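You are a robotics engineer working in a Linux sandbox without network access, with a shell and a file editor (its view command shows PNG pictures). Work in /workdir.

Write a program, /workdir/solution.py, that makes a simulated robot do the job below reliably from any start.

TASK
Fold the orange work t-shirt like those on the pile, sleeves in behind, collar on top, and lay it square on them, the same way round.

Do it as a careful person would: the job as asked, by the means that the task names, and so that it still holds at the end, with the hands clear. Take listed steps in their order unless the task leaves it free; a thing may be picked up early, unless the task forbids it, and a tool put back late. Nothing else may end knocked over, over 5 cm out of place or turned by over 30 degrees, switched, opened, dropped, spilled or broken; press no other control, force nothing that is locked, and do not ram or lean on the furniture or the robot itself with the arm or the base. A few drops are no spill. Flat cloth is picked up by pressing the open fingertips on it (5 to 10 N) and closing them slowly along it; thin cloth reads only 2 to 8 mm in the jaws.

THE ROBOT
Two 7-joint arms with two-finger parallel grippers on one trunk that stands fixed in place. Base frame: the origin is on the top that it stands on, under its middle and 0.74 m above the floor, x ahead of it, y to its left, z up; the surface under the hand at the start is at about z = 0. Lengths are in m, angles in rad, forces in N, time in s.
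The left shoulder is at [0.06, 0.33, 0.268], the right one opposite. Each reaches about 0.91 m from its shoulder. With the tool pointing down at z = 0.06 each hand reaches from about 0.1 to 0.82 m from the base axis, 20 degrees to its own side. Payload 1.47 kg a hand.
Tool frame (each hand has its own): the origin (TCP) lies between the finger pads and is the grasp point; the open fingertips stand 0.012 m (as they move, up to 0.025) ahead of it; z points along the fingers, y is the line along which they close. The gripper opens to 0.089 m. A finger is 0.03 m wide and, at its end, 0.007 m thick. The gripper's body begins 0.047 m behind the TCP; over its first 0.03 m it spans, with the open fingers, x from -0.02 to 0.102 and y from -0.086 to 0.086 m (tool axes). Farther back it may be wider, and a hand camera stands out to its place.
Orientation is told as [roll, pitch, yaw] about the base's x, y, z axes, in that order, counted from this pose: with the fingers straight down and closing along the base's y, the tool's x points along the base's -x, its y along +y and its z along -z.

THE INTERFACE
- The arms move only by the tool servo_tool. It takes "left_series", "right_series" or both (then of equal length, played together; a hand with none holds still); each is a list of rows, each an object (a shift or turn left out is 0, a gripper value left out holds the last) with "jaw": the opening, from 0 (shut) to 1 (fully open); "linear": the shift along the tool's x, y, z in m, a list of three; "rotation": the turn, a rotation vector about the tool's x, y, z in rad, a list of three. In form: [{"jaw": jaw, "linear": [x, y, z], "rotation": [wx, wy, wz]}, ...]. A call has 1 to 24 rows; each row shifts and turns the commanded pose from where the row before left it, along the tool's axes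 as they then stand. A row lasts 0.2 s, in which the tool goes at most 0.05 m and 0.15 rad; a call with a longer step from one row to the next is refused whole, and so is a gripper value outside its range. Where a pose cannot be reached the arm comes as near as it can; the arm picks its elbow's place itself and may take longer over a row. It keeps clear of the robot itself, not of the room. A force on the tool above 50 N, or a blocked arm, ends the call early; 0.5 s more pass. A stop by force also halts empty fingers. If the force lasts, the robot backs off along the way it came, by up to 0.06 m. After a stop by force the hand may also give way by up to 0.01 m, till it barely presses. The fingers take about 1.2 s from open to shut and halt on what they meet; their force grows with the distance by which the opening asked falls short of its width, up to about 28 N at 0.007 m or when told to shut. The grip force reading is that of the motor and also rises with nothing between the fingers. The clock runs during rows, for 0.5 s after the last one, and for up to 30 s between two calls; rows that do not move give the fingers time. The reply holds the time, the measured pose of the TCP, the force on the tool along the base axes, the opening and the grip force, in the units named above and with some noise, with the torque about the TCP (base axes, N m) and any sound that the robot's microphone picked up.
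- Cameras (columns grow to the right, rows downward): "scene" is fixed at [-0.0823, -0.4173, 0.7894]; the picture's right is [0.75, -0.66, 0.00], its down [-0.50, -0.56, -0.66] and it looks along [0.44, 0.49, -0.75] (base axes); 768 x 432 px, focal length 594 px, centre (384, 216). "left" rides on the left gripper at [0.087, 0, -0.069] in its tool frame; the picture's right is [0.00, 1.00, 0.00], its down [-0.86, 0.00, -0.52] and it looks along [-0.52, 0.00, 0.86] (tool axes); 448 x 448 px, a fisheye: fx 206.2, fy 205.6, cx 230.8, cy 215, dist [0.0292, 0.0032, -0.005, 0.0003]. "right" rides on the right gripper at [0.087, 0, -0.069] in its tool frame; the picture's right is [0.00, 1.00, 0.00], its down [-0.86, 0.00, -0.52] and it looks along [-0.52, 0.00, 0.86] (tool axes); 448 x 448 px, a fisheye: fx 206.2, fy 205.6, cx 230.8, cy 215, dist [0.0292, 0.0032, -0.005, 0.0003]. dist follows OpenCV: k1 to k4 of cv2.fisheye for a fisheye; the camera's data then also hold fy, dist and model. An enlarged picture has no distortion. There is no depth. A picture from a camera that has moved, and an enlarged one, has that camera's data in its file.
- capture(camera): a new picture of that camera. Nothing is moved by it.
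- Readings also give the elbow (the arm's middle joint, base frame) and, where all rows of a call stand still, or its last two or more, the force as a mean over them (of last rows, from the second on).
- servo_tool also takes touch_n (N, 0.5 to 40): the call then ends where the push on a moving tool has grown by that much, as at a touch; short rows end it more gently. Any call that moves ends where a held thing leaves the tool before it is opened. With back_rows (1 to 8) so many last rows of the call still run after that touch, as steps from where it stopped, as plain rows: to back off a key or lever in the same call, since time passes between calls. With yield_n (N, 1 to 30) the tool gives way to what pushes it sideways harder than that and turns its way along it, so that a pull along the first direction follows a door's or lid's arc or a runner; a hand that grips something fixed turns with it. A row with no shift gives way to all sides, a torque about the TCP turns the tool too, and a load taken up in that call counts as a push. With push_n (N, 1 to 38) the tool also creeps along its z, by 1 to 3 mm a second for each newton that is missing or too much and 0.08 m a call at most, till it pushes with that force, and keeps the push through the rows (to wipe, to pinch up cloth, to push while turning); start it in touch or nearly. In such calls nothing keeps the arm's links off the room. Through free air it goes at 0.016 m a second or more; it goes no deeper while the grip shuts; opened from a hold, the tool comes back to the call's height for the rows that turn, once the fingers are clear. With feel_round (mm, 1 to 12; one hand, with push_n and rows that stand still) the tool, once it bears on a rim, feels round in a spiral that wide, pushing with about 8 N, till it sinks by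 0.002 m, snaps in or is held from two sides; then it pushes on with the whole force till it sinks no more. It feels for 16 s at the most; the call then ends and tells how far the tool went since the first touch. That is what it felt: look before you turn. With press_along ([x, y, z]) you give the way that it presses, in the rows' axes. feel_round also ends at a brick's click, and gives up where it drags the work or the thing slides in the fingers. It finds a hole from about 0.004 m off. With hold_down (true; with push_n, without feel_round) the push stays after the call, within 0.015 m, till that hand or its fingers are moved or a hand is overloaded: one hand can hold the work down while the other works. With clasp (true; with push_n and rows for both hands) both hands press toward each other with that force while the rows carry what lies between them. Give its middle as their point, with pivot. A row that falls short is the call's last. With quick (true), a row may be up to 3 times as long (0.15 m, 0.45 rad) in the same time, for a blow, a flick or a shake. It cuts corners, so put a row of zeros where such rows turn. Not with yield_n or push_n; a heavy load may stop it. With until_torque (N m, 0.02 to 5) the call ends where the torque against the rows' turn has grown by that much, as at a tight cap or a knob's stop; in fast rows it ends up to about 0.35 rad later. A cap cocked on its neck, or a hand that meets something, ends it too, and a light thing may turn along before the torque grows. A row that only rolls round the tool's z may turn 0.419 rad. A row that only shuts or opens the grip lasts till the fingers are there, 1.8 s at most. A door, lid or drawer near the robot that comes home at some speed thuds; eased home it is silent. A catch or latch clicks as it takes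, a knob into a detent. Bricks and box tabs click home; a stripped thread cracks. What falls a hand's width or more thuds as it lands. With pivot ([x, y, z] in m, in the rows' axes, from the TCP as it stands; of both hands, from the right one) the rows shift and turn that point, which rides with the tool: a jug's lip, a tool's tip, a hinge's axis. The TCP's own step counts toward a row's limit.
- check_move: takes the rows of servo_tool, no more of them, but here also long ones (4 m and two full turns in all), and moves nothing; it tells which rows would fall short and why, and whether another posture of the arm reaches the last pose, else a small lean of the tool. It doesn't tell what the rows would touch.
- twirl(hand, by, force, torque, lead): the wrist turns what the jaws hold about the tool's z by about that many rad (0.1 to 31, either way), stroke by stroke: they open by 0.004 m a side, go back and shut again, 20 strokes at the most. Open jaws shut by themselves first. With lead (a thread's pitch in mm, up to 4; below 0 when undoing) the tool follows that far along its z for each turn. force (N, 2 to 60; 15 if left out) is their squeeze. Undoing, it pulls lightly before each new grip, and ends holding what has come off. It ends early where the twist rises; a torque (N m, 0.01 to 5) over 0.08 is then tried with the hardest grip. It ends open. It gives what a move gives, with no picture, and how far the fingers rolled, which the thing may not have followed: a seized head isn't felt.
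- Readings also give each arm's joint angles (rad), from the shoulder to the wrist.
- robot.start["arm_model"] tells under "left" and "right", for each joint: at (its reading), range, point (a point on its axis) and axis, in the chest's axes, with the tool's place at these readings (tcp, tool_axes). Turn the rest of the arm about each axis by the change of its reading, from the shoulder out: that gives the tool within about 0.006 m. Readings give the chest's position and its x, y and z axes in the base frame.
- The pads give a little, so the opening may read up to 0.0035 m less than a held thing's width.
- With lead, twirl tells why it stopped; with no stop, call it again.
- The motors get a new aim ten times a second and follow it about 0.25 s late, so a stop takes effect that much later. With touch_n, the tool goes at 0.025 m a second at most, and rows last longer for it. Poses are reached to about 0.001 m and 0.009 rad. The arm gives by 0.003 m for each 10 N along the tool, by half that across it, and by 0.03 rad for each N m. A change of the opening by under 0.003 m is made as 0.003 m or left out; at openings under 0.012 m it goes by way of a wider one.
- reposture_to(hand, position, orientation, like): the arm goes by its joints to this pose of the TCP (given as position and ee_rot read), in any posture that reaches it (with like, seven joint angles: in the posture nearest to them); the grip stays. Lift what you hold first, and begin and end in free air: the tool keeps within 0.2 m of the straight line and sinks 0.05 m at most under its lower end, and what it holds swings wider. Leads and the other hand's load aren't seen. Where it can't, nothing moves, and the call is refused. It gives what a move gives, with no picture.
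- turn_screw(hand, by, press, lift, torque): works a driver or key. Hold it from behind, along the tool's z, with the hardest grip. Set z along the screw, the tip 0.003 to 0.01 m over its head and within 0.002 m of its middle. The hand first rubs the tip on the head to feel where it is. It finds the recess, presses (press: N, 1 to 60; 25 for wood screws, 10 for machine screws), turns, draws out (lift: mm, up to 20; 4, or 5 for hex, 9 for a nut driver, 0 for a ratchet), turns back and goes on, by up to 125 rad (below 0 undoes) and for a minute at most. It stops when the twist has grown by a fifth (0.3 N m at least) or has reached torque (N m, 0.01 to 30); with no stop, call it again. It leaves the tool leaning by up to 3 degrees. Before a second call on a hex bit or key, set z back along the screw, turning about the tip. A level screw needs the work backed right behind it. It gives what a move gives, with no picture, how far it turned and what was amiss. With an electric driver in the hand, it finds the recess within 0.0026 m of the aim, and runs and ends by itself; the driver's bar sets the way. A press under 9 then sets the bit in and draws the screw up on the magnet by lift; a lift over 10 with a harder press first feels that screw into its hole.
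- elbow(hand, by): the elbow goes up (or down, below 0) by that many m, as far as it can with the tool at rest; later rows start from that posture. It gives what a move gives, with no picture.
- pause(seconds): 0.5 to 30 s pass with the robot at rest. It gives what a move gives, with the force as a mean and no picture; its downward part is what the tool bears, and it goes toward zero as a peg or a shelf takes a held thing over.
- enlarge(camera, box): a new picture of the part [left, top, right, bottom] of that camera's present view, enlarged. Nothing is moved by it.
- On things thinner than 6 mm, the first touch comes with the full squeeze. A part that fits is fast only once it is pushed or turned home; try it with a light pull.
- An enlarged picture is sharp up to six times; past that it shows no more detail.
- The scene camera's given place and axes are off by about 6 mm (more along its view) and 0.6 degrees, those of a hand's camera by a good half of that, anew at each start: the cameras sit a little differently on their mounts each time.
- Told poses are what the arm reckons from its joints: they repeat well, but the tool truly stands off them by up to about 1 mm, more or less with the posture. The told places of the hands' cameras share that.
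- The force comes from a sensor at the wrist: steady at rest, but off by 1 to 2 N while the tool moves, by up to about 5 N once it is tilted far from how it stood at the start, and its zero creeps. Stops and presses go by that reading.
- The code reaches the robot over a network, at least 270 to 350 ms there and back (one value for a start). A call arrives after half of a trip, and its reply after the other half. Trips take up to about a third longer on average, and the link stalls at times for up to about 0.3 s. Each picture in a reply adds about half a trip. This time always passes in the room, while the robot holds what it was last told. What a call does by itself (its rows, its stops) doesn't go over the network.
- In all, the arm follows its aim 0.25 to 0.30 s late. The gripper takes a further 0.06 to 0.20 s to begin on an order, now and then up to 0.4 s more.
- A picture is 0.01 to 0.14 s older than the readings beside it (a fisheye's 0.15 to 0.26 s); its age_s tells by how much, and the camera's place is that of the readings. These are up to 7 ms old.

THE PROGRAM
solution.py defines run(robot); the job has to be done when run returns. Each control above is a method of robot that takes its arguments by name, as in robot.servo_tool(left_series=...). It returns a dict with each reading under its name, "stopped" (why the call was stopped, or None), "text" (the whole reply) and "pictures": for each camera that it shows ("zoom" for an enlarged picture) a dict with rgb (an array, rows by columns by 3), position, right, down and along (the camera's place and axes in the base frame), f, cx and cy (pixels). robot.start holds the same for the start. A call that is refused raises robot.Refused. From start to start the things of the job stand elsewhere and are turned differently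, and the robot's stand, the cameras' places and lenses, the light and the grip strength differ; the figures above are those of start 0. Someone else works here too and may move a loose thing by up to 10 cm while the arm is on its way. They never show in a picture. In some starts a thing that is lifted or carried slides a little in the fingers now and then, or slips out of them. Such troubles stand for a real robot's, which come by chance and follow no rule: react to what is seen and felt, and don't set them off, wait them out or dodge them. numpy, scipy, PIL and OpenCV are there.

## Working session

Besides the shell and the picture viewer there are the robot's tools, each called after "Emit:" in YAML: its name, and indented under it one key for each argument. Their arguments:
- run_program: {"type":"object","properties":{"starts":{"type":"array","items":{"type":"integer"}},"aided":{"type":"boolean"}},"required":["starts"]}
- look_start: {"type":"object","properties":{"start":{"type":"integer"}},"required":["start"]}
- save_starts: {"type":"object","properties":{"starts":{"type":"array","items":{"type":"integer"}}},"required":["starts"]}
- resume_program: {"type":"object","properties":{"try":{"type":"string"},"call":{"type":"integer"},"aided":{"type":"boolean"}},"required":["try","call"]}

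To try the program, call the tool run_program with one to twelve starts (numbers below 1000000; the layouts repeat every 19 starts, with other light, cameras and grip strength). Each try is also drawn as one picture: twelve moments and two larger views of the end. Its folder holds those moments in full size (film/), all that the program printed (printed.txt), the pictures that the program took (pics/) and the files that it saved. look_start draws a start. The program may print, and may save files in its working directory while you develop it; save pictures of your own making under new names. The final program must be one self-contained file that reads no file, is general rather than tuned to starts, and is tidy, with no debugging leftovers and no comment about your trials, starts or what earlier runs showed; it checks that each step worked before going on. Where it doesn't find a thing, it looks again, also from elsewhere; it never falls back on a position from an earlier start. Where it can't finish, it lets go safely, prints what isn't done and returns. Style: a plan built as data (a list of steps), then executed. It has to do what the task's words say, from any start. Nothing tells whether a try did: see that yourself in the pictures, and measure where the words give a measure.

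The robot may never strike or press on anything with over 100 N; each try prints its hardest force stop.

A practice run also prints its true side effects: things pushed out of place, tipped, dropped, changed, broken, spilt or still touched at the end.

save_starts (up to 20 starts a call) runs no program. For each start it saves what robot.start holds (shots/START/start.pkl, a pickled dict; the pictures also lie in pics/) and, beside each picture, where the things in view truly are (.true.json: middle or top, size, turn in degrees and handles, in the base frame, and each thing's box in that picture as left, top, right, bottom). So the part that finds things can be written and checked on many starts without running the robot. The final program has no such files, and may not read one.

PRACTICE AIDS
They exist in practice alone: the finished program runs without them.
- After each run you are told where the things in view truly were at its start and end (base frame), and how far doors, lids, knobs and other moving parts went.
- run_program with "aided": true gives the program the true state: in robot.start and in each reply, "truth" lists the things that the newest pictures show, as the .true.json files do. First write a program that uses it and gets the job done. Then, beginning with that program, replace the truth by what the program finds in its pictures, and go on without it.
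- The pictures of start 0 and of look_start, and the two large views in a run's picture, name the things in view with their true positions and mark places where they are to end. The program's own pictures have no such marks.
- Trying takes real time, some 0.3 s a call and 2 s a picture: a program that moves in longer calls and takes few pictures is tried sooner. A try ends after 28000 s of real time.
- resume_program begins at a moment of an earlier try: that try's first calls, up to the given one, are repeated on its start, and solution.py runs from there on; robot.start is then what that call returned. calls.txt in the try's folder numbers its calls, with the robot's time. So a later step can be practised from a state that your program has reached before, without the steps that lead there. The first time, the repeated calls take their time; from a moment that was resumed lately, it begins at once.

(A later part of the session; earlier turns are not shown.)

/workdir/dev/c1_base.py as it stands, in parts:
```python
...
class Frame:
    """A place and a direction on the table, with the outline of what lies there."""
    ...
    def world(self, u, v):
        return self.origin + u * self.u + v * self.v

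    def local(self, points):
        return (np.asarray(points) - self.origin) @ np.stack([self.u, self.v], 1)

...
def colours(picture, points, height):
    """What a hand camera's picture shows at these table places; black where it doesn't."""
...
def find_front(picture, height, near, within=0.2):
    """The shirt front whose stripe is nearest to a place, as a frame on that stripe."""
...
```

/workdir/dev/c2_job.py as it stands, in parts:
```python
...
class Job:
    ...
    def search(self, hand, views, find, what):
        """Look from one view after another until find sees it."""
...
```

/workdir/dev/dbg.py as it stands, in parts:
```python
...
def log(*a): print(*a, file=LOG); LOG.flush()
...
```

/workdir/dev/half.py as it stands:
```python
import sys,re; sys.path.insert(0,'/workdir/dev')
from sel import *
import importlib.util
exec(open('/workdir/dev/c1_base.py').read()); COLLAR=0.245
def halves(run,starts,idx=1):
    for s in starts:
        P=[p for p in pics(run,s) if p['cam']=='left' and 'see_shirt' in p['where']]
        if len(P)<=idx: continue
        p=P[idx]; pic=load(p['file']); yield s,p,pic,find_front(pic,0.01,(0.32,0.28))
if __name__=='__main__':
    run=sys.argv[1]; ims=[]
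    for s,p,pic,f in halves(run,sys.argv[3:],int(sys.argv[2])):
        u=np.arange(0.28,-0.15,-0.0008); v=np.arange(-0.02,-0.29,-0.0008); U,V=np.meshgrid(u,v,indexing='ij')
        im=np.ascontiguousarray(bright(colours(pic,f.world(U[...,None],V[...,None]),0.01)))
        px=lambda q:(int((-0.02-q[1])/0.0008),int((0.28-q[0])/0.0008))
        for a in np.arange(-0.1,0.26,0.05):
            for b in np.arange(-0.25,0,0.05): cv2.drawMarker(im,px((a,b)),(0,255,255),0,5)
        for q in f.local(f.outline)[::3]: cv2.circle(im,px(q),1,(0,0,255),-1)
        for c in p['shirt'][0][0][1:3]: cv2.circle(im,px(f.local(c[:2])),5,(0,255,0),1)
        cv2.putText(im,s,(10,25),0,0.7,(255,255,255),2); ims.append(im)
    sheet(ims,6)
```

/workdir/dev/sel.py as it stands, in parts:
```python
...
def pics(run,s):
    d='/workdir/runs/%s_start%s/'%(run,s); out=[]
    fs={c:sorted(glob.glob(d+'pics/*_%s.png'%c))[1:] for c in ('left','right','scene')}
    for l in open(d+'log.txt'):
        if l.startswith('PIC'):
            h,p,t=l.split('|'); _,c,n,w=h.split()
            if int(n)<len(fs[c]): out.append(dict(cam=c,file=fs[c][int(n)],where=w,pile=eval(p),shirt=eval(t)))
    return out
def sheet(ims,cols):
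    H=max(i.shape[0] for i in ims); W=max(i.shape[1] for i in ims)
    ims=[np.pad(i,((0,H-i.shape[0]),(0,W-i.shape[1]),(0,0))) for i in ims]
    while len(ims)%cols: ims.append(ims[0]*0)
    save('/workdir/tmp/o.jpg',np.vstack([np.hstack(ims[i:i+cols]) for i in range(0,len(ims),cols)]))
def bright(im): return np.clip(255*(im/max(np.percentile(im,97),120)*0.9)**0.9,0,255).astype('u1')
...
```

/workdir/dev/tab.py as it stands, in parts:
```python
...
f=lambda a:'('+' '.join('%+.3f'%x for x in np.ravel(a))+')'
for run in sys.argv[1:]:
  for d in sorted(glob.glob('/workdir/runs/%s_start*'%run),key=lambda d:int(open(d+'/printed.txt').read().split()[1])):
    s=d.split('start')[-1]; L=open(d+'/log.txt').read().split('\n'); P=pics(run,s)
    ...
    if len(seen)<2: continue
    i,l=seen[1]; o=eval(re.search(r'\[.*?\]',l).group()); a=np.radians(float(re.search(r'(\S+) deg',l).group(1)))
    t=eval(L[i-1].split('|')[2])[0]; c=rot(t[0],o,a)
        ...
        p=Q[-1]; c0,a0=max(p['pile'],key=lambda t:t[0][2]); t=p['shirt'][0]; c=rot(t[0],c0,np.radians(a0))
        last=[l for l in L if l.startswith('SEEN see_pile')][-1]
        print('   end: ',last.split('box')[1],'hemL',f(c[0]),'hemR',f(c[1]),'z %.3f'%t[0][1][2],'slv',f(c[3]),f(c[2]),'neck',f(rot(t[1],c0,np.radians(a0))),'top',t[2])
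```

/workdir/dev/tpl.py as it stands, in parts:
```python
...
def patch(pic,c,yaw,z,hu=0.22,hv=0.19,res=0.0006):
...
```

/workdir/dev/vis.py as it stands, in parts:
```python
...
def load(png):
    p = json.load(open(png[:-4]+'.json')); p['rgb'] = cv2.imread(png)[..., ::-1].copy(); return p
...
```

Emit:
run_program:
  starts: [4,5,8,10,11,13,16,7,18,2,3,17]

```text
start 4: the program ran to its end; ended at 191 s after 78 calls; force stops 0; side effects: none; picture: runs/017_start4/film.png
truly, at the start (base frame, m): orange work t-shirt middle [0.234, -0.158, 0.017], its own corners (two of the hem, then the upper outer ends) [[0.352, 0.109, 0.002], [0.011, -0.198, 0.002], [0.466, -0.305, 0.002], [0.227, -0.079, 0.07]], the middle of its top edge [0.284, -0.196, 0.04], 35% lying open; folded orange t-shirt middle [0.304, -0.689, 0.029], turned -82.0 degrees; folded orange t-shirt middle [0.307, -0.677, 0.009], turned -84.0 degrees
truly, at the end (base frame, m): orange work t-shirt middle [0.271, -0.693, 0.051], its own corners (two of the hem, then the upper outer ends) [[0.301, -0.732, 0.041], [0.423, -0.809, 0.052], [0.368, -0.757, 0.054], [0.356, -0.717, 0.04]], the middle of its top edge [0.463, -0.676, 0.041], 32% lying open; folded orange t-shirt middle [0.309, -0.683, 0.029], turned -83.0 degrees; folded orange t-shirt middle [0.312, -0.679, 0.009], turned -85.0 degrees
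variant 0 {}

start 5: the program ran to its end; ended at 200 s after 79 calls; force stops 0; side effects: none; picture: runs/017_start5/film.png
truly, at the start (base frame, m): orange work t-shirt middle [0.246, -0.171, 0.017], its own corners (two of the hem, then the upper outer ends) [[0.383, 0.087, 0.002], [0.02, -0.194, 0.002], [0.466, -0.334, 0.002], [0.245, -0.091, 0.07]], the middle of its top edge [0.293, -0.212, 0.04], 35% lying open; folded orange t-shirt middle [0.307, -0.7, 0.029], turned -91.0 degrees; folded orange t-shirt middle [0.312, -0.698, 0.009], turned -94.0 degrees
truly, at the end (base frame, m): orange work t-shirt middle [0.285, -0.703, 0.053], its own corners (two of the hem, then the upper outer ends) [[0.394, -0.713, 0.044], [0.42, -0.785, 0.041], [0.207, -0.818, 0.06], [0.397, -0.726, 0.04]], the middle of its top edge [0.472, -0.721, 0.041], 30% lying open; folded orange t-shirt middle [0.308, -0.701, 0.029], turned -91.0 degrees; folded orange t-shirt middle [0.312, -0.705, 0.009], turned -92.0 degrees
variant 1 {'pin': False, 'out': 0.175, 'inn': 0.105, 'corner': 0.13}

start 8: the program ran to its end; ended at 230 s after 92 calls; force stops 0; side effects: none; picture: runs/017_start8/film.png
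truly, at the start (base frame, m): orange work t-shirt middle [0.237, -0.145, 0.017], its own corners (two of the hem, then the upper outer ends) [[0.363, 0.118, 0.002], [0.013, -0.178, 0.002], [0.464, -0.298, 0.002], [0.233, -0.065, 0.07]], the middle of its top edge [0.286, -0.184, 0.04], 35% lying open
truly, at the end (base frame, m): orange work t-shirt middle [0.241, -0.672, 0.051], its own corners (two of the hem, then the upper outer ends) [[0.385, -0.672, 0.041], [0.341, -0.768, 0.041], [0.2, -0.681, 0.049], [0.344, -0.718, 0.04]], the middle of its top edge [0.412, -0.742, 0.041], 30% lying open; folded orange t-shirt middle [0.244, -0.685, 0.029], turned -104.0 degrees
variant 2 {'cuff': 0.15, 'out': 0.175, 'inn': 0.105, 'corner': 0.13}

start 10: the program ran to its end; ended at 147 s after 53 calls; force stops 0; side effects: shirt pile was pushed out of place; shirt is still touched; picture: runs/017_start10/film.png
truly, at the start (base frame, m): orange work t-shirt middle [0.233, -0.147, 0.017], its own corners (two of the hem, then the upper outer ends) [[0.355, 0.118, 0.002], [0.009, -0.183, 0.002], [0.462, -0.297, 0.002], [0.228, -0.067, 0.07]], the middle of its top edge [0.283, -0.185, 0.04], 35% lying open; folded orange t-shirt middle [0.166, -0.571, 0.029], turned -92.0 degrees; folded orange t-shirt middle [0.171, -0.57, 0.009], turned -95.0 degrees
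truly, at the end (base frame, m): orange work t-shirt middle [0.385, 0.296, 0.012], its own corners (two of the hem, then the upper outer ends) [[0.52, 0.519, 0.002], [0.551, 0.16, 0.024], [0.374, 0.086, 0.029], [0.341, 0.474, 0.012]], the middle of its top edge [0.556, 0.292, 0.005], 39% lying open; folded orange t-shirt middle [0.385, -0.156, 0.009], turned -85.0 degrees; folded orange t-shirt middle [0.381, -0.164, 0.029], turned -84.0 degrees
variant 3 {'cuff': 0.15, 'pin': False}
Not done: fold the sides in, onto the pile (stopped in row 8 (left hand): the held thing left the tool; the commanded pose is now the measured one)

start 11: the program ran to its end; ended at 138 s after 51 calls; force stops 0; side effects: shirt pile was pushed out of place; picture: runs/017_start11/film.png
truly, at the start (base frame, m): orange work t-shirt middle [0.217, -0.156, 0.017], its own corners (two of the hem, then the upper outer ends) [[0.43, 0.044, 0.002], [-0.003, -0.107, 0.002], [0.374, -0.381, 0.002], [0.242, -0.08, 0.07]], the middle of its top edge [0.249, -0.21, 0.04], 35% lying open; folded orange t-shirt middle [0.184, -0.664, 0.029], turned -97.0 degrees; folded orange t-shirt middle [0.188, -0.664, 0.009], turned -100.0 degrees
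truly, at the end (base frame, m): orange work t-shirt middle [0.366, 0.29, 0.01], its own corners (two of the hem, then the upper outer ends) [[0.477, 0.541, 0.002], [0.515, 0.123, 0.01], [0.312, 0.155, 0.01], [0.355, 0.466, 0.005]], the middle of its top edge [0.556, 0.275, 0.002], 43% lying open; folded orange t-shirt middle [0.392, -0.163, 0.029], turned -84.0 degrees; folded orange t-shirt middle [0.396, -0.154, 0.009], turned -85.0 degrees
variant 4 {'cuff': 0.13}
Not done: fold the sides in, onto the pile (the shirt's edge is no longer where it was)

start 13: the program ran to its end; ended at 201 s after 79 calls; force stops 0; side effects: none; picture: runs/017_start13/film.png
truly, at the start (base frame, m): orange work t-shirt middle [0.231, -0.15, 0.017], its own corners (two of the hem, then the upper outer ends) [[0.35, 0.117, 0.002], [0.008, -0.188, 0.002], [0.462, -0.298, 0.002], [0.225, -0.07, 0.07]], the middle of its top edge [0.281, -0.187, 0.04], 35% lying open; folded orange t-shirt middle [0.298, -0.676, 0.029], turned -108.0 degrees; folded orange t-shirt middle [0.301, -0.664, 0.009], turned -111.0 degrees
truly, at the end (base frame, m): orange work t-shirt middle [0.271, -0.665, 0.053], its own corners (two of the hem, then the upper outer ends) [[0.346, -0.72, 0.048], [0.369, -0.819, 0.041], [0.234, -0.704, 0.057], [0.347, -0.715, 0.04]], the middle of its top edge [0.444, -0.738, 0.041], 30% lying open; folded orange t-shirt middle [0.298, -0.673, 0.029], turned -108.0 degrees; folded orange t-shirt middle [0.298, -0.668, 0.009], turned -109.0 degrees
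variant 5 {'cuff': 0.13, 'twist': 0.8, 'vr': 0.15, 'out': 0.175, 'inn': 0.105, 'corner': 0.13}

start 16: the program ran to its end; ended at 155 s after 59 calls; force stops 0; side effects: shirt pile was pushed out of place; shirt is still touched; picture: runs/017_start16/film.png
truly, at the start (base frame, m): orange work t-shirt middle [0.246, -0.125, 0.017], its own corners (two of the hem, then the upper outer ends) [[0.438, 0.095, 0.002], [0.021, -0.096, 0.002], [0.423, -0.334, 0.002], [0.263, -0.047, 0.07]], the middle of its top edge [0.282, -0.175, 0.04], 35% lying open; folded orange t-shirt middle [0.312, -0.628, 0.029], turned -82.0 degrees; folded orange t-shirt middle [0.314, -0.616, 0.009], turned -85.0 degrees
truly, at the end (base frame, m): orange work t-shirt middle [0.37, 0.287, 0.013], its own corners (two of the hem, then the upper outer ends) [[0.454, 0.514, 0.002], [0.503, 0.126, 0.015], [0.327, 0.154, 0.006], [0.339, 0.49, 0.003]], the middle of its top edge [0.562, 0.267, 0.002], 37% lying open; folded orange t-shirt middle [0.381, -0.163, 0.029], turned -83.0 degrees; folded orange t-shirt middle [0.384, -0.154, 0.009], turned -85.0 degrees
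variant 6 {'twist': 1.8, 'path': 0}
Not done: fold the sides in, onto the pile (the left hand caught no cloth)

start 7: the program ran to its end; ended at 217 s after 85 calls; force stops 0; side effects: none; picture: runs/017_start7/film.png
truly, at the start (base frame, m): orange work t-shirt middle [0.192, -0.135, 0.017], its own corners (two of the hem, then the upper outer ends) [[0.311, 0.132, 0.002], [-0.031, -0.174, 0.002], [0.423, -0.282, 0.002], [0.186, -0.055, 0.07]], the middle of its top edge [0.242, -0.172, 0.04], 35% lying open; folded orange t-shirt middle [0.229, -0.594, 0.029], turned -82.0 degrees; folded orange t-shirt middle [0.231, -0.582, 0.009], turned -85.0 degrees
truly, at the end (base frame, m): orange work t-shirt middle [0.223, -0.602, 0.051], its own corners (two of the hem, then the upper outer ends) [[0.301, -0.594, 0.05], [0.375, -0.661, 0.044], [0.353, -0.705, 0.05], [0.308, -0.616, 0.04]], the middle of its top edge [0.414, -0.565, 0.041], 32% lying open; folded orange t-shirt middle [0.237, -0.596, 0.029], turned -81.0 degrees; folded orange t-shirt middle [0.244, -0.589, 0.009], turned -83.0 degrees
variant 7 {'twist': 1.8, 'cuff': 0.15, 'path': 0, 'out': 0.175, 'inn': 0.105, 'corner': 0.13}

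start 18: the program ran to its end; ended at 213 s after 85 calls; force stops 0; side effects: none; picture: runs/017_start18/film.png
truly, at the start (base frame, m): orange work t-shirt middle [0.218, -0.139, 0.017], its own corners (two of the hem, then the upper outer ends) [[0.374, 0.108, 0.002], [-0.008, -0.146, 0.002], [0.426, -0.318, 0.002], [0.223, -0.06, 0.07]], the middle of its top edge [0.262, -0.183, 0.04], 35% lying open; folded orange t-shirt middle [0.204, -0.596, 0.029], turned -92.0 degrees; folded orange t-shirt middle [0.21, -0.596, 0.009], turned -95.0 degrees
truly, at the end (base frame, m): orange work t-shirt middle [0.206, -0.604, 0.053], its own corners (two of the hem, then the upper outer ends) [[0.336, -0.578, 0.041], [0.335, -0.672, 0.049], [0.301, -0.698, 0.05], [0.265, -0.621, 0.04]], the middle of its top edge [0.379, -0.61, 0.041], 29% lying open; folded orange t-shirt middle [0.21, -0.599, 0.029], turned -91.0 degrees; folded orange t-shirt middle [0.219, -0.603, 0.009], turned -93.0 degrees
variant 8 {'touch': 0.6, 'out': 0.175, 'inn': 0.105, 'corner': 0.13}

start 2: the program ran to its end; ended at 225 s after 92 calls; force stops 0; side effects: none; picture: runs/017_start2/film.png
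truly, at the start (base frame, m): orange work t-shirt middle [0.257, -0.159, 0.017], its own corners (two of the hem, then the upper outer ends) [[0.384, 0.104, 0.002], [0.033, -0.191, 0.002], [0.483, -0.314, 0.002], [0.253, -0.079, 0.07]], the middle of its top edge [0.306, -0.198, 0.04], 35% lying open; folded orange t-shirt middle [0.212, -0.626, 0.029], turned -95.0 degrees; folded orange t-shirt middle [0.217, -0.629, 0.009], turned -98.0 degrees
truly, at the end (base frame, m): orange work t-shirt middle [0.194, -0.623, 0.053], its own corners (two of the hem, then the upper outer ends) [[0.322, -0.596, 0.05], [0.291, -0.722, 0.041], [0.126, -0.684, 0.054], [0.28, -0.645, 0.044]], the middle of its top edge [0.375, -0.633, 0.041], 30% lying open; folded orange t-shirt middle [0.215, -0.625, 0.029], turned -95.0 degrees; folded orange t-shirt middle [0.224, -0.632, 0.009], turned -96.0 degrees
variant 9 {'touch': 0.6, 'cuff': 0.15, 'pin': False}

start 3: the program ran to its end; ended at 226 s after 92 calls; force stops 0; side effects: none; picture: runs/017_start3/film.png
truly, at the start (base frame, m): orange work t-shirt middle [0.227, -0.158, 0.017], its own corners (two of the hem, then the upper outer ends) [[0.46, 0.019, 0.002], [0.013, -0.084, 0.002], [0.359, -0.398, 0.002], [0.26, -0.085, 0.07]], the middle of its top edge [0.253, -0.215, 0.04], 35% lying open; folded orange t-shirt middle [0.208, -0.585, 0.029], turned -95.0 degrees; folded orange t-shirt middle [0.213, -0.588, 0.009], turned -97.0 degrees
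truly, at the end (base frame, m): orange work t-shirt middle [0.192, -0.581, 0.054], its own corners (two of the hem, then the upper outer ends) [[0.323, -0.588, 0.041], [0.319, -0.678, 0.041], [0.137, -0.648, 0.054], [0.283, -0.61, 0.04]], the middle of its top edge [0.367, -0.606, 0.041], 29% lying open; folded orange t-shirt middle [0.211, -0.587, 0.029], turned -94.0 degrees; folded orange t-shirt middle [0.22, -0.594, 0.009], turned -95.0 degrees
variant 10 {'touch': 0.0, 'path': 0}

start 17: the program ran to its end; ended at 218 s after 82 calls; force stops 0; side effects: shirt pile is still touched; picture: runs/017_start17/film.png
truly, at the start (base frame, m): orange work t-shirt middle [0.234, -0.155, 0.017], its own corners (two of the hem, then the upper outer ends) [[0.426, 0.065, 0.002], [0.009, -0.126, 0.002], [0.411, -0.364, 0.002], [0.251, -0.077, 0.07]], the middle of its top edge [0.27, -0.205, 0.04], 35% lying open; folded orange t-shirt middle [0.27, -0.658, 0.029], turned -67.0 degrees; folded orange t-shirt middle [0.269, -0.66, 0.009], turned -70.0 degrees
truly, at the end (base frame, m): orange work t-shirt middle [0.261, -0.662, 0.052], its own corners (two of the hem, then the upper outer ends) [[0.377, -0.624, 0.042], [0.428, -0.761, 0.042], [0.224, -0.749, 0.058], [0.352, -0.666, 0.04]], the middle of its top edge [0.442, -0.624, 0.041], 31% lying open; folded orange t-shirt middle [0.274, -0.647, 0.029], turned -77.0 degrees
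variant 11 {'touch': 0.0, 'cuff': 0.15, 'path': 0, 'out': 0.175, 'inn': 0.105, 'corner': 0.13}
Not done: slide the pile back (the right hand did not get there)
```

```bash
cd /workdir; python3 - <<'E'
import sys; sys.path.insert(0,'/workdir/dev')
from half import *
ims=[]
S='4 5 8 10 11 13 16 7 18 2 3 17'.split()
for s in S:
    P=[p for p in pics('017',s) if p['cam']=='left' and 'see_shirt' in p['where']]
    for p in (P[1],P[-1]):
        pic=load(p['file']); f=find_front(pic,0.01,(0.32,0.28))
        r=0.0016; u=np.arange(0.28,-0.15,-r); v=np.arange(0.29,-0.29,-r); U,V=np.meshgrid(u,v,indexing='ij')
        im=np.ascontiguousarray(bright(colours(pic,f.world(U[...,None],V[...,None]),0.01)))
        px=lambda q:(int((0.29-q[1])/r),int((0.28-q[0])/r))
        for a in np.arange(-0.1,0.26,0.1):
            for b in np.arange(-0.25,0.26,0.1): cv2.drawMarker(im,px((a,b)),(0,255,255),0,5)
        for c in p['shirt'][0][0][:4]: cv2.circle(im,px(f.local(c[:2])),4,(0,255,0),1)
        cv2.putText(im,s,(10,25),0,0.7,(255,255,255),2); ims.append(im)
sheet(ims,4)
E
python3 dev/tab.py 017
```

```text
4 variant 0 {}Traceback (most recent call last):
  File "<stdin>", line 14, in <module>
IndexError: list index out of range
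Traceback (most recent call last):
  File "/workdir/dev/tab.py", line 13, in <module>
    t=eval(L[i-1].split('|')[2])[0]; c=rot(t[0],o,a)
      ~~~~~~~~~~~~~~~~~~~~~~~~~~^^^
IndexError: list index out of range
```

View /workdir/tmp/o.jpg

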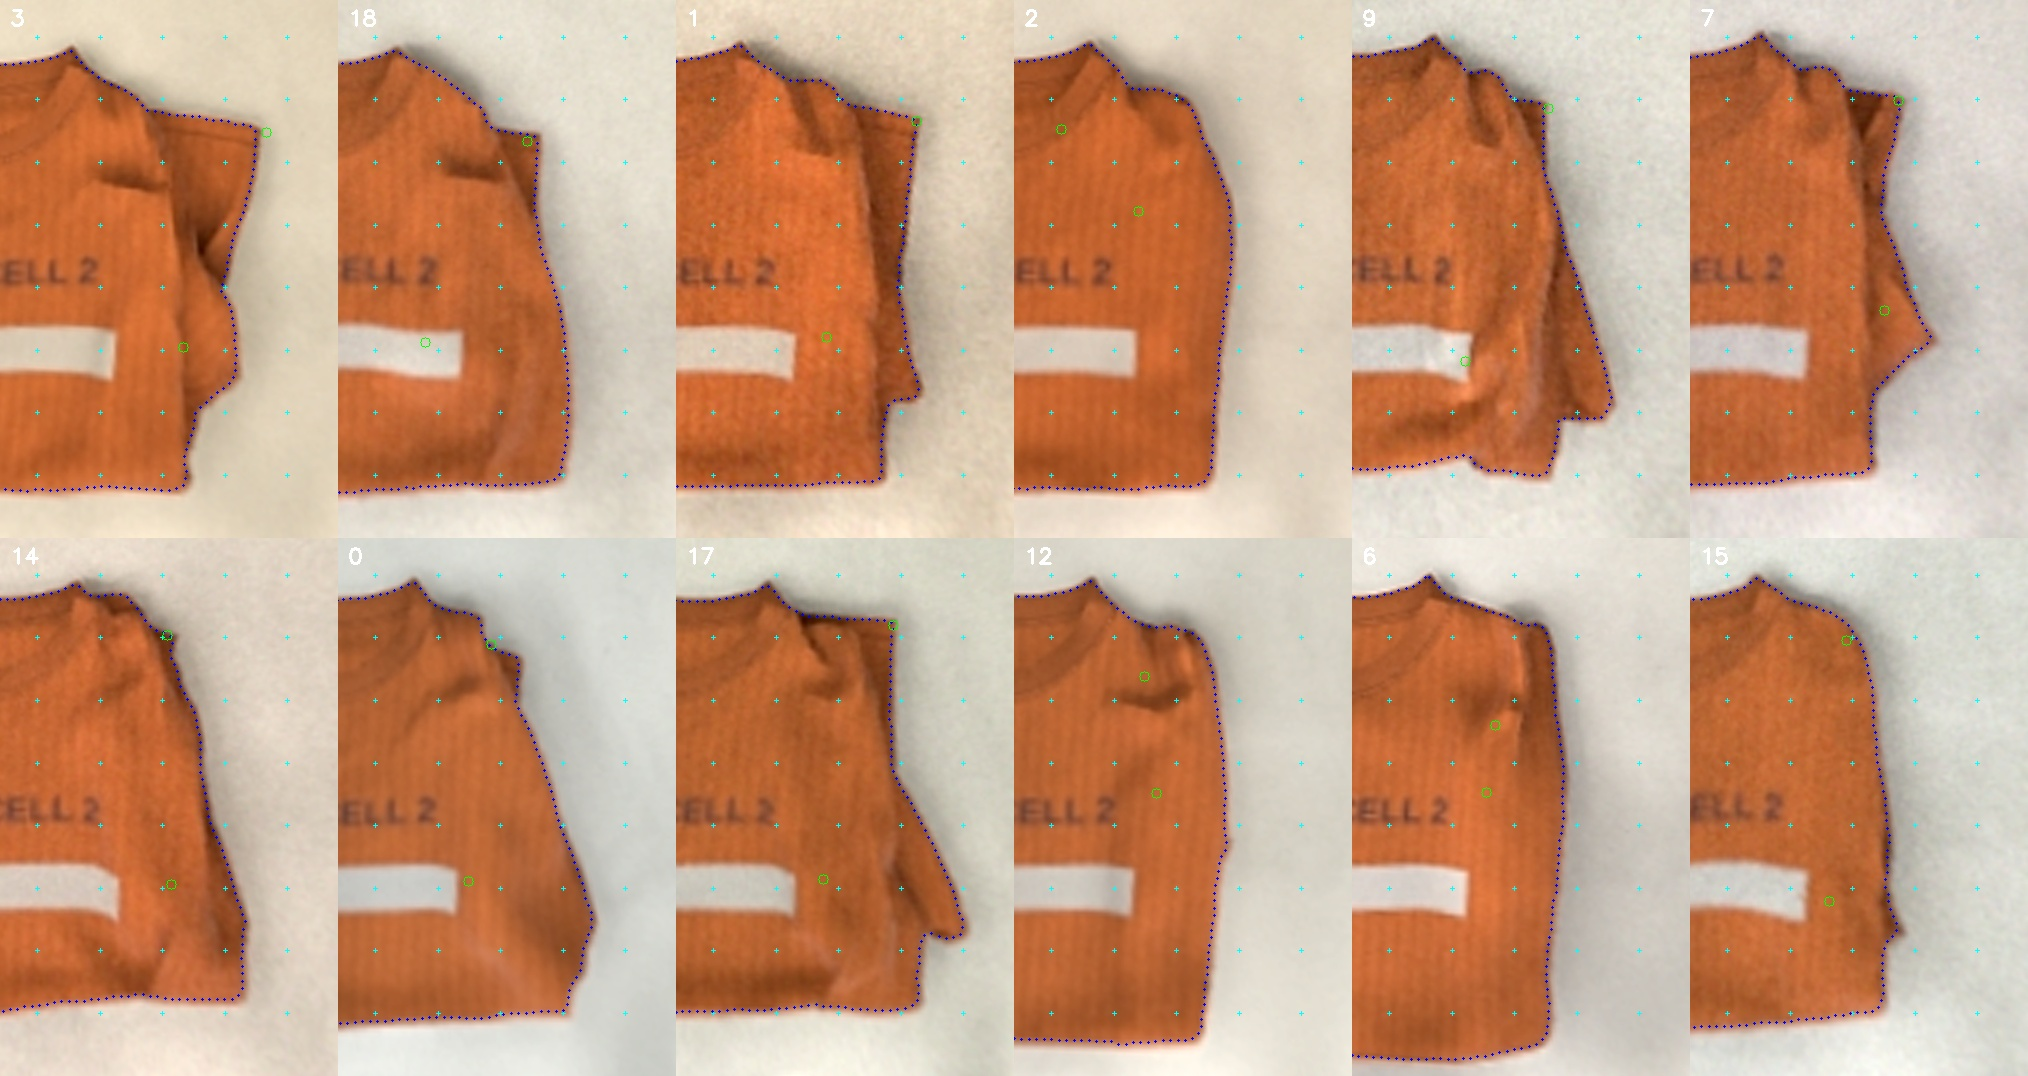

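```bash
cd /workdir && cat > dev/view.py <<'E'
import sys,re; sys.path.insert(0,'/workdir/dev')
from half import *
def starts_of(run):
    ds=glob.glob('/workdir/runs/%s_start*'%run)
    def key(d):
        t=open(d+'/printed.txt').read().split() if os.path.exists(d+'/printed.txt') else []
        return (int(t[1]) if t[:1]==['variant'] else 0, int(d.split('start')[-1]))
    return [d.split('start')[-1] for d in sorted(ds,key=key)]
import os
def half_im(p,label,r=0.0016):
    pic=load(p['file']); f=find_front(pic,0.01,(0.32,0.28)) or Frame((0.32,0.28),0)
    u=np.arange(0.28,-0.15,-r); v=np.arange(0.29,-0.29,-r); U,V=np.meshgrid(u,v,indexing='ij')
    im=np.ascontiguousarray(bright(colours(pic,f.world(U[...,None],V[...,None]),0.01)))
    px=lambda q:(int((0.29-q[1])/r),int((0.28-q[0])/r))
    for a in np.arange(-0.1,0.26,0.1):
        for b in np.arange(-0.25,0.26,0.1): cv2.drawMarker(im,px((a,b)),(0,255,255),0,5)
    for c in (p['shirt'][0][0][:4] if p['shirt'] else []): cv2.circle(im,px(f.local(c[:2])),4,(0,255,0),1)
    cv2.putText(im,label,(10,25),0,0.7,(255,255,255),2); return im
def stacks(run,s):
    """(picture, pile centre, angle) for each look at the finished stack at the dock"""
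    out=[]; P=iter(pics(run,s)); pile=None
    for l in open('/workdir/runs/%s_start%s/log.txt'%(run,s)):
        if l.startswith('SEEN see_pile'): pile=(eval(re.search(r'\[.*?\]',l).group()),np.radians(float(re.search(r'(\S+) deg',l).group(1))))
        if l.startswith('PIC'):
            p=next(P,None)
            if p and re.search('see_stripe.*(fold_onto_pile|see_stack|check_stack)',p['where']): out.append((p,)+pile)
    return out
if __name__=='__main__':
    mode,run=sys.argv[1:3]; S=sys.argv[3:] or starts_of(run); ims=[]
    for s in S:
        if mode in('half','halves'):
            P=[p for p in pics(run,s) if p['cam']=='left' and 'see_shirt' in p['where']]
            if len(P)>1: ims+=[half_im(p,s) for p in ((P[1],P[-1]) if mode=='half' else P[1:])]
        if mode in('stack','stacks'):
            for p,c,a in stacks(run,s)[-1 if mode=='stack' else 0:]:
                im=np.ascontiguousarray(bright(patch(load(p['file']),c,a,0.05,0.26,0.21,0.0011))); cv2.putText(im,s,(20,30),0,0.7,(255,255,255),2); ims.append(im)
    sheet(ims,4)
E
python3 dev/view.py half 017
```

```text
(no output)
```

View /workdir/tmp/o.jpg

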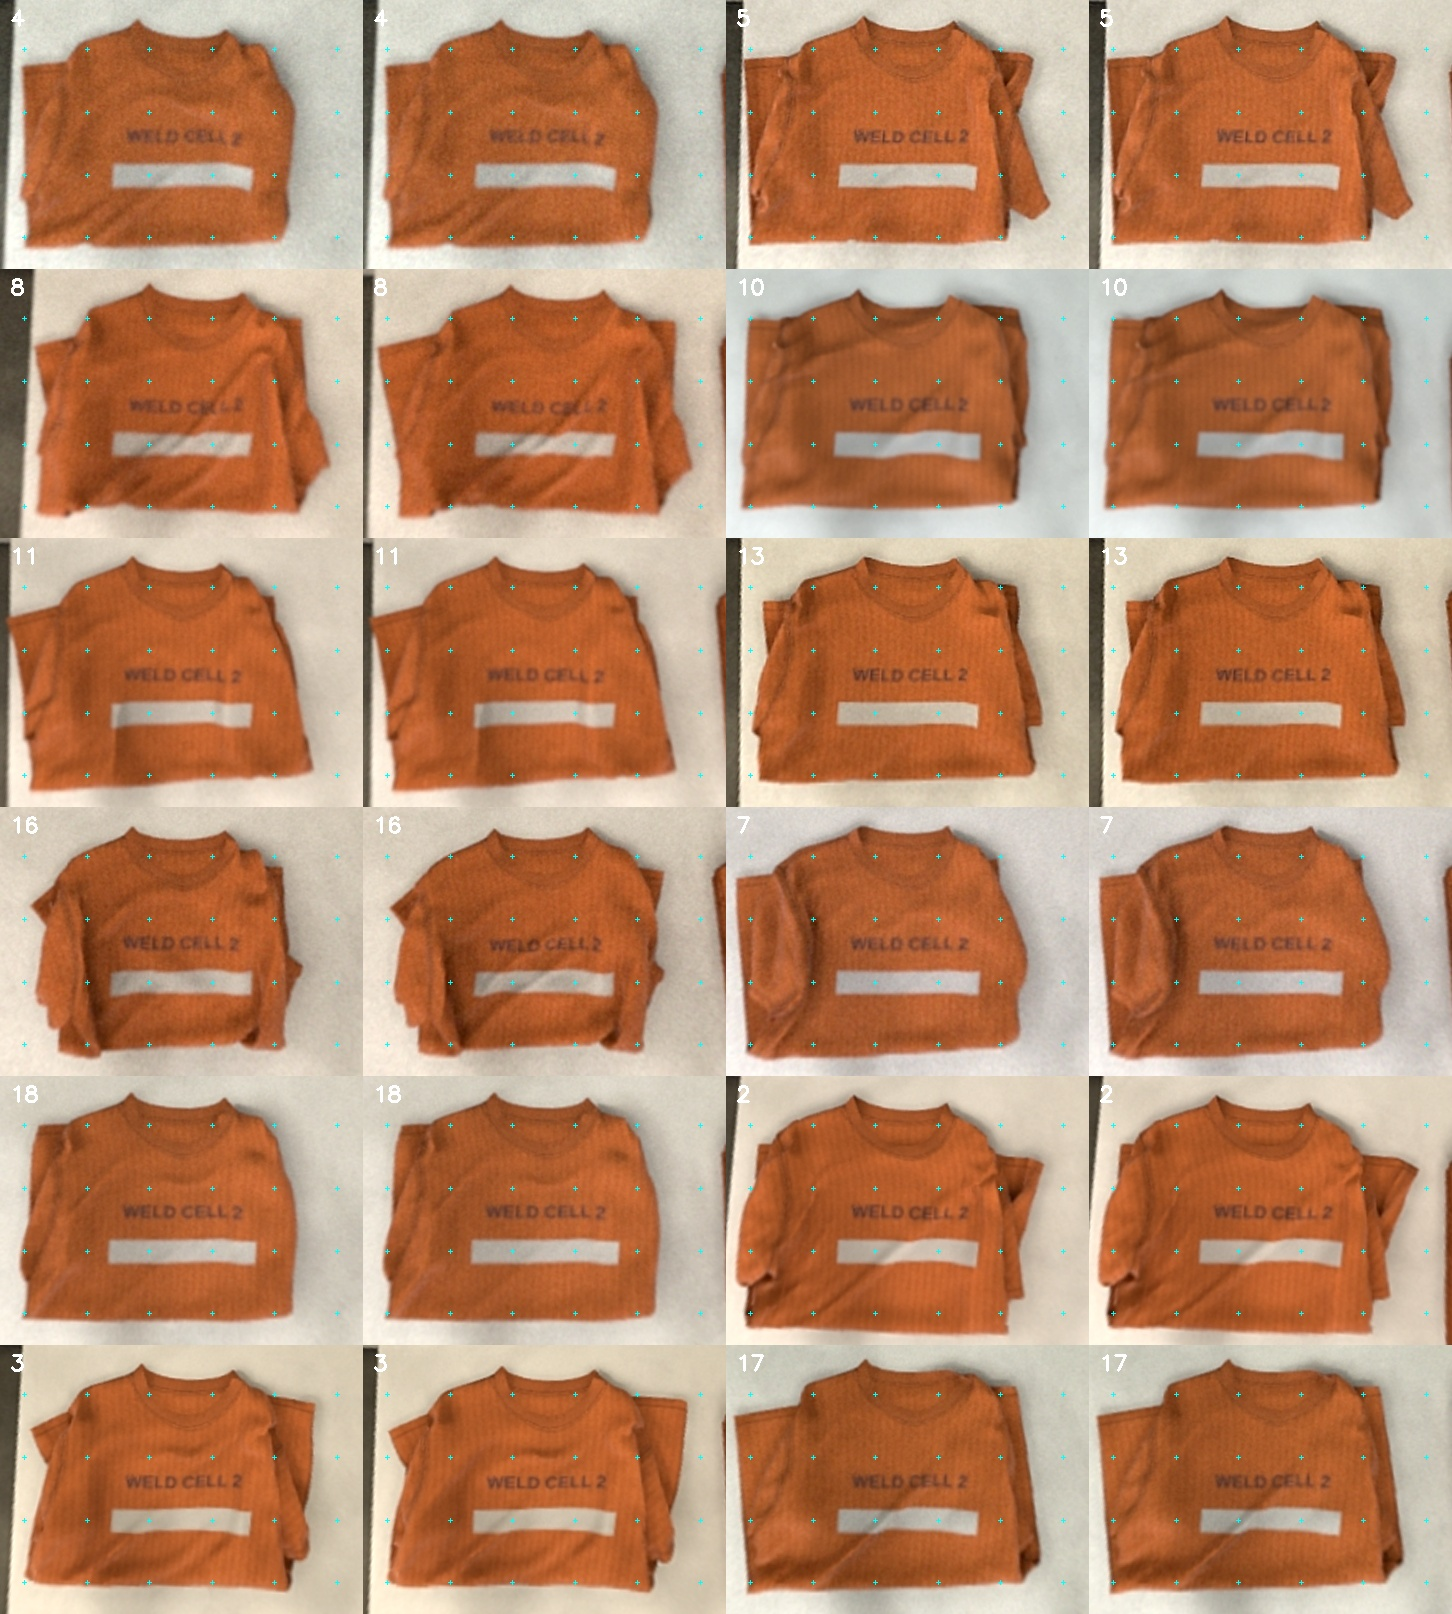

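```bash
cd /workdir && for s in 5 8 2 3 16; do echo "-- $s"; grep -A2 '== smooth_hem' runs/017_start$s/log.txt | grep -v '^--' | cut -c1-110 | head -12; done; tail -5 runs/017_start17/log.txt | cut -c1-400; python3 dev/view.py stack 017
```

```text
-- 5
-- 8
== smooth_hem:557/<module>:74 t=91.7 real 1302 
    l [0.4495, 0.5119, 0.0759] F [0.0, -0.2, -0.3] M [0.02, 0.0, 0.0] w 0.0 19.5 q [-0.03, 0.14, -0.4, 2.38, 0
    r [0.5133, 0.125, 0.0766] F [0.3, -0.2, 0.0] M [0.02, 0.04, 0.0] w 0.0 20.6 q [0.76, 0.75, 0.03, 1.41, -0.
== smooth_hem:559/<module>:74 t=93.3 real 1315 
    l [0.4494, 0.5126, 0.027] F [-0.5, 0.1, 2.1] M [0.01, 0.0, 0.01] w 0.0 19.4 q [-0.06, 0.27, -0.36, 2.39, 0
    r [0.5136, 0.1254, 0.0274] F [0.7, 0.5, 2.3] M [0.04, 0.04, 0.0] w 0.0 20.2 q [0.76, 0.83, 0.03, 1.42, -0.
== smooth_hem:565/<module>:74 t=95.7 real 1354 
    l [0.4494, 0.5127, 0.0268] F [-1.1, 0.1, 4.6] M [0.01, -0.02, 0.0] w 0.0 19.0 q [-0.06, 0.27, -0.36, 2.39,
    r [0.5156, 0.0707, 0.0271] F [0.0, 1.8, 2.8] M [0.05, 0.05, -0.01] w 0.0 20.4 q [0.7, 0.71, 0.03, 1.64, -0
== smooth_hem:566/<module>:74 t=97.2 real 1373 
    l [0.4484, 0.5121, 0.1242] F [-0.7, 0.0, -0.8] M [-0.02, -0.07, 0.01] w 0.0 19.7 q [-0.02, 0.02, -0.41, 2.
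    r [0.5154, 0.068, 0.1237] F [0.1, 0.0, -0.6] M [-0.02, 0.03, 0.0] w 0.0 20.8 q [0.69, 0.55, 0.04, 1.59, -0
-- 2
== smooth_hem:557/<module>:74 t=87.5 real 1271 
    r [0.4858, 0.0623, 0.0756] F [0.1, 0.5, -0.2] M [-0.09, 0.01, -0.01] w 0.0 19.3 q [0.7, 0.54, 0.05, 1.75, 
== smooth_hem:559/<module>:74 t=89.2 real 1283 
    r [0.4862, 0.0617, 0.0272] F [-0.5, 0.1, 3.5] M [-0.11, 0.05, 0.0] w 0.0 19.5 q [0.7, 0.63, 0.05, 1.77, -0
PIC right 3 _peek:707/smooth_hem:560 | [] | []
== smooth_hem:565/<module>:74 t=91.6 real 1320 
    r [0.4889, 0.0317, 0.027] F [-0.6, 2.2, 2.7] M [-0.06, -0.02, 0.0] w 0.0 19.0 q [0.66, 0.58, 0.04, 1.86, -
== smooth_hem:566/<module>:74 t=93.9 real 1337 
    r [0.4883, 0.0304, 0.1243] F [-0.1, 0.2, -0.2] M [-0.04, -0.01, -0.01] w 0.0 19.7 q [0.65, 0.41, 0.05, 1.8
== smooth_hem:567/<module>:74 t=96.0 real 1339 
    l [0.4398, 0.2797, 0.4416] F [-0.3, -0.1, -0.3] M [0.02, -0.05, 0.01] w 0.0885 0.1 q [-0.09, -0.26, 0.18, 
    r [0.4199, -0.1498, 0.2992] F [-0.2, 0.9, -0.1] M [-0.16, -0.02, -0.01] w 0.0889 0.1 q [0.51, -0.26, -0.04
-- 3
== smooth_hem:557/<module>:74 t=87.6 real 1065 
    l [0.4548, 0.492, 0.0753] F [-0.8, -0.4, 0.6] M [0.06, -0.14, 0.0] w 0.0 16.5 q [0.14, 0.13, -0.53, 2.39, 
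    r [0.5086, 0.0819, 0.0749] F [-0.2, 0.0, -0.2] M [-0.01, -0.03, 0.0] w 0.0 18.0 q [0.63, 0.64, 0.13, 1.6, 
== smooth_hem:559/<module>:74 t=89.3 real 1077 
    l [0.4547, 0.4921, 0.0271] F [-0.5, -1.0, 4.0] M [0.02, 0.0, 0.01] w 0.0 17.2 q [0.1, 0.27, -0.46, 2.4, 0.
    r [0.5096, 0.083, 0.0278] F [-1.3, -1.1, 4.7] M [-0.03, -0.01, 0.0] w 0.0 18.2 q [0.64, 0.72, 0.13, 1.61, 
== smooth_hem:565/<module>:74 t=91.5 real 1110 
    l [0.4552, 0.4922, 0.027] F [-1.5, -1.1, 5.4] M [0.04, 0.04, 0.01] w 0.0 17.1 q [0.09, 0.28, -0.46, 2.4, 0
    r [0.5105, 0.0506, 0.0277] F [-0.5, 2.4, 4.2] M [0.04, -0.02, 0.01] w 0.0 18.5 q [0.59, 0.66, 0.13, 1.73, 
== smooth_hem:566/<module>:74 t=93.2 real 1127 
    l [0.4539, 0.4929, 0.1255] F [-0.4, -0.6, -0.1] M [0.08, -0.06, 0.01] w 0.0 16.8 q [0.15, 0.0, -0.54, 2.36
    r [0.5103, 0.0478, 0.1257] F [-0.2, 0.0, 0.2] M [-0.01, -0.04, 0.0] w 0.0 17.9 q [0.58, 0.5, 0.14, 1.68, -
-- 16
== smooth_hem:557/<module>:74 t=88.7 real 1135 
    l [0.4678, 0.4769, 0.0739] F [0.3, -0.3, -0.1] M [0.07, 0.05, 0.0] w 0.0 22.6 q [-0.0, 0.15, -0.34, 2.37, 
    r [0.4831, 0.1172, 0.0753] F [-0.6, -0.1, 0.2] M [0.0, -0.08, 0.01] w 0.0 20.7 q [0.78, 0.65, 0.04, 1.57, 
== smooth_hem:559/<module>:74 t=90.4 real 1151 
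    l [0.4695, 0.4771, 0.0276] F [-2.3, -1.1, 9.1] M [-0.04, 0.11, 0.0] w 0.0 22.5 q [-0.03, 0.28, -0.3, 2.38,
    r [0.4827, 0.1176, 0.029] F [-2.1, -1.5, 5.7] M [-0.02, 0.02, 0.03] w 0.0 20.8 q [0.78, 0.73, 0.04, 1.58, 
== smooth_hem:565/<module>:74 t=93.4 real 1198 
    l [0.4695, 0.4771, 0.0277] F [-1.5, -0.9, 7.5] M [-0.03, 0.09, 0.01] w 0.0 22.6 q [-0.03, 0.27, -0.3, 2.38
    r [0.4806, 0.0291, 0.0254] F [-0.3, 0.2, 0.3] M [-0.05, -0.04, 0.01] w 0.0 21.2 q [0.68, 0.56, 0.03, 1.9, 
== smooth_hem:566/<module>:74 t=95.0 real 1219 
    l [0.4679, 0.477, 0.1244] F [0.0, -0.1, -0.1] M [0.02, 0.0, -0.01] w 0.0 22.9 q [0.0, 0.03, -0.35, 2.33, 0
    r [0.4792, 0.0283, 0.1251] F [-0.1, -0.2, -0.3] M [0.02, 0.0, 0.01] w 0.0 20.6 q [0.67, 0.38, 0.04, 1.86, 
== shove:463/return_pile:637 t=214.8 real 1971 
    r [0.5111, -0.5886, 0.0198] F [0.3, -0.2, -0.1] M [0.03, 0.04, -0.01] w 0.0887 0.0 q [1.64, -1.32, -1.74, 1.79, -1.34, 1.52, -3.02]
== shove:464/return_pile:637 t=217.7 real 2004 
    r [0.4552, -0.5601, 0.0143] F [3.4, -0.4, 2.7] M [0.04, 0.02, 0.07] w 0.0891 0.5 q [1.46, -1.75, -1.47, 2.07, -1.68, 1.9, -3.06]
NOTE right hand out of reach, approached as far as the arm can: row 6 (row 6: joint 7 at its end (1 is at the shoulder); short by 0.017 m and 0.105 rad)
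```

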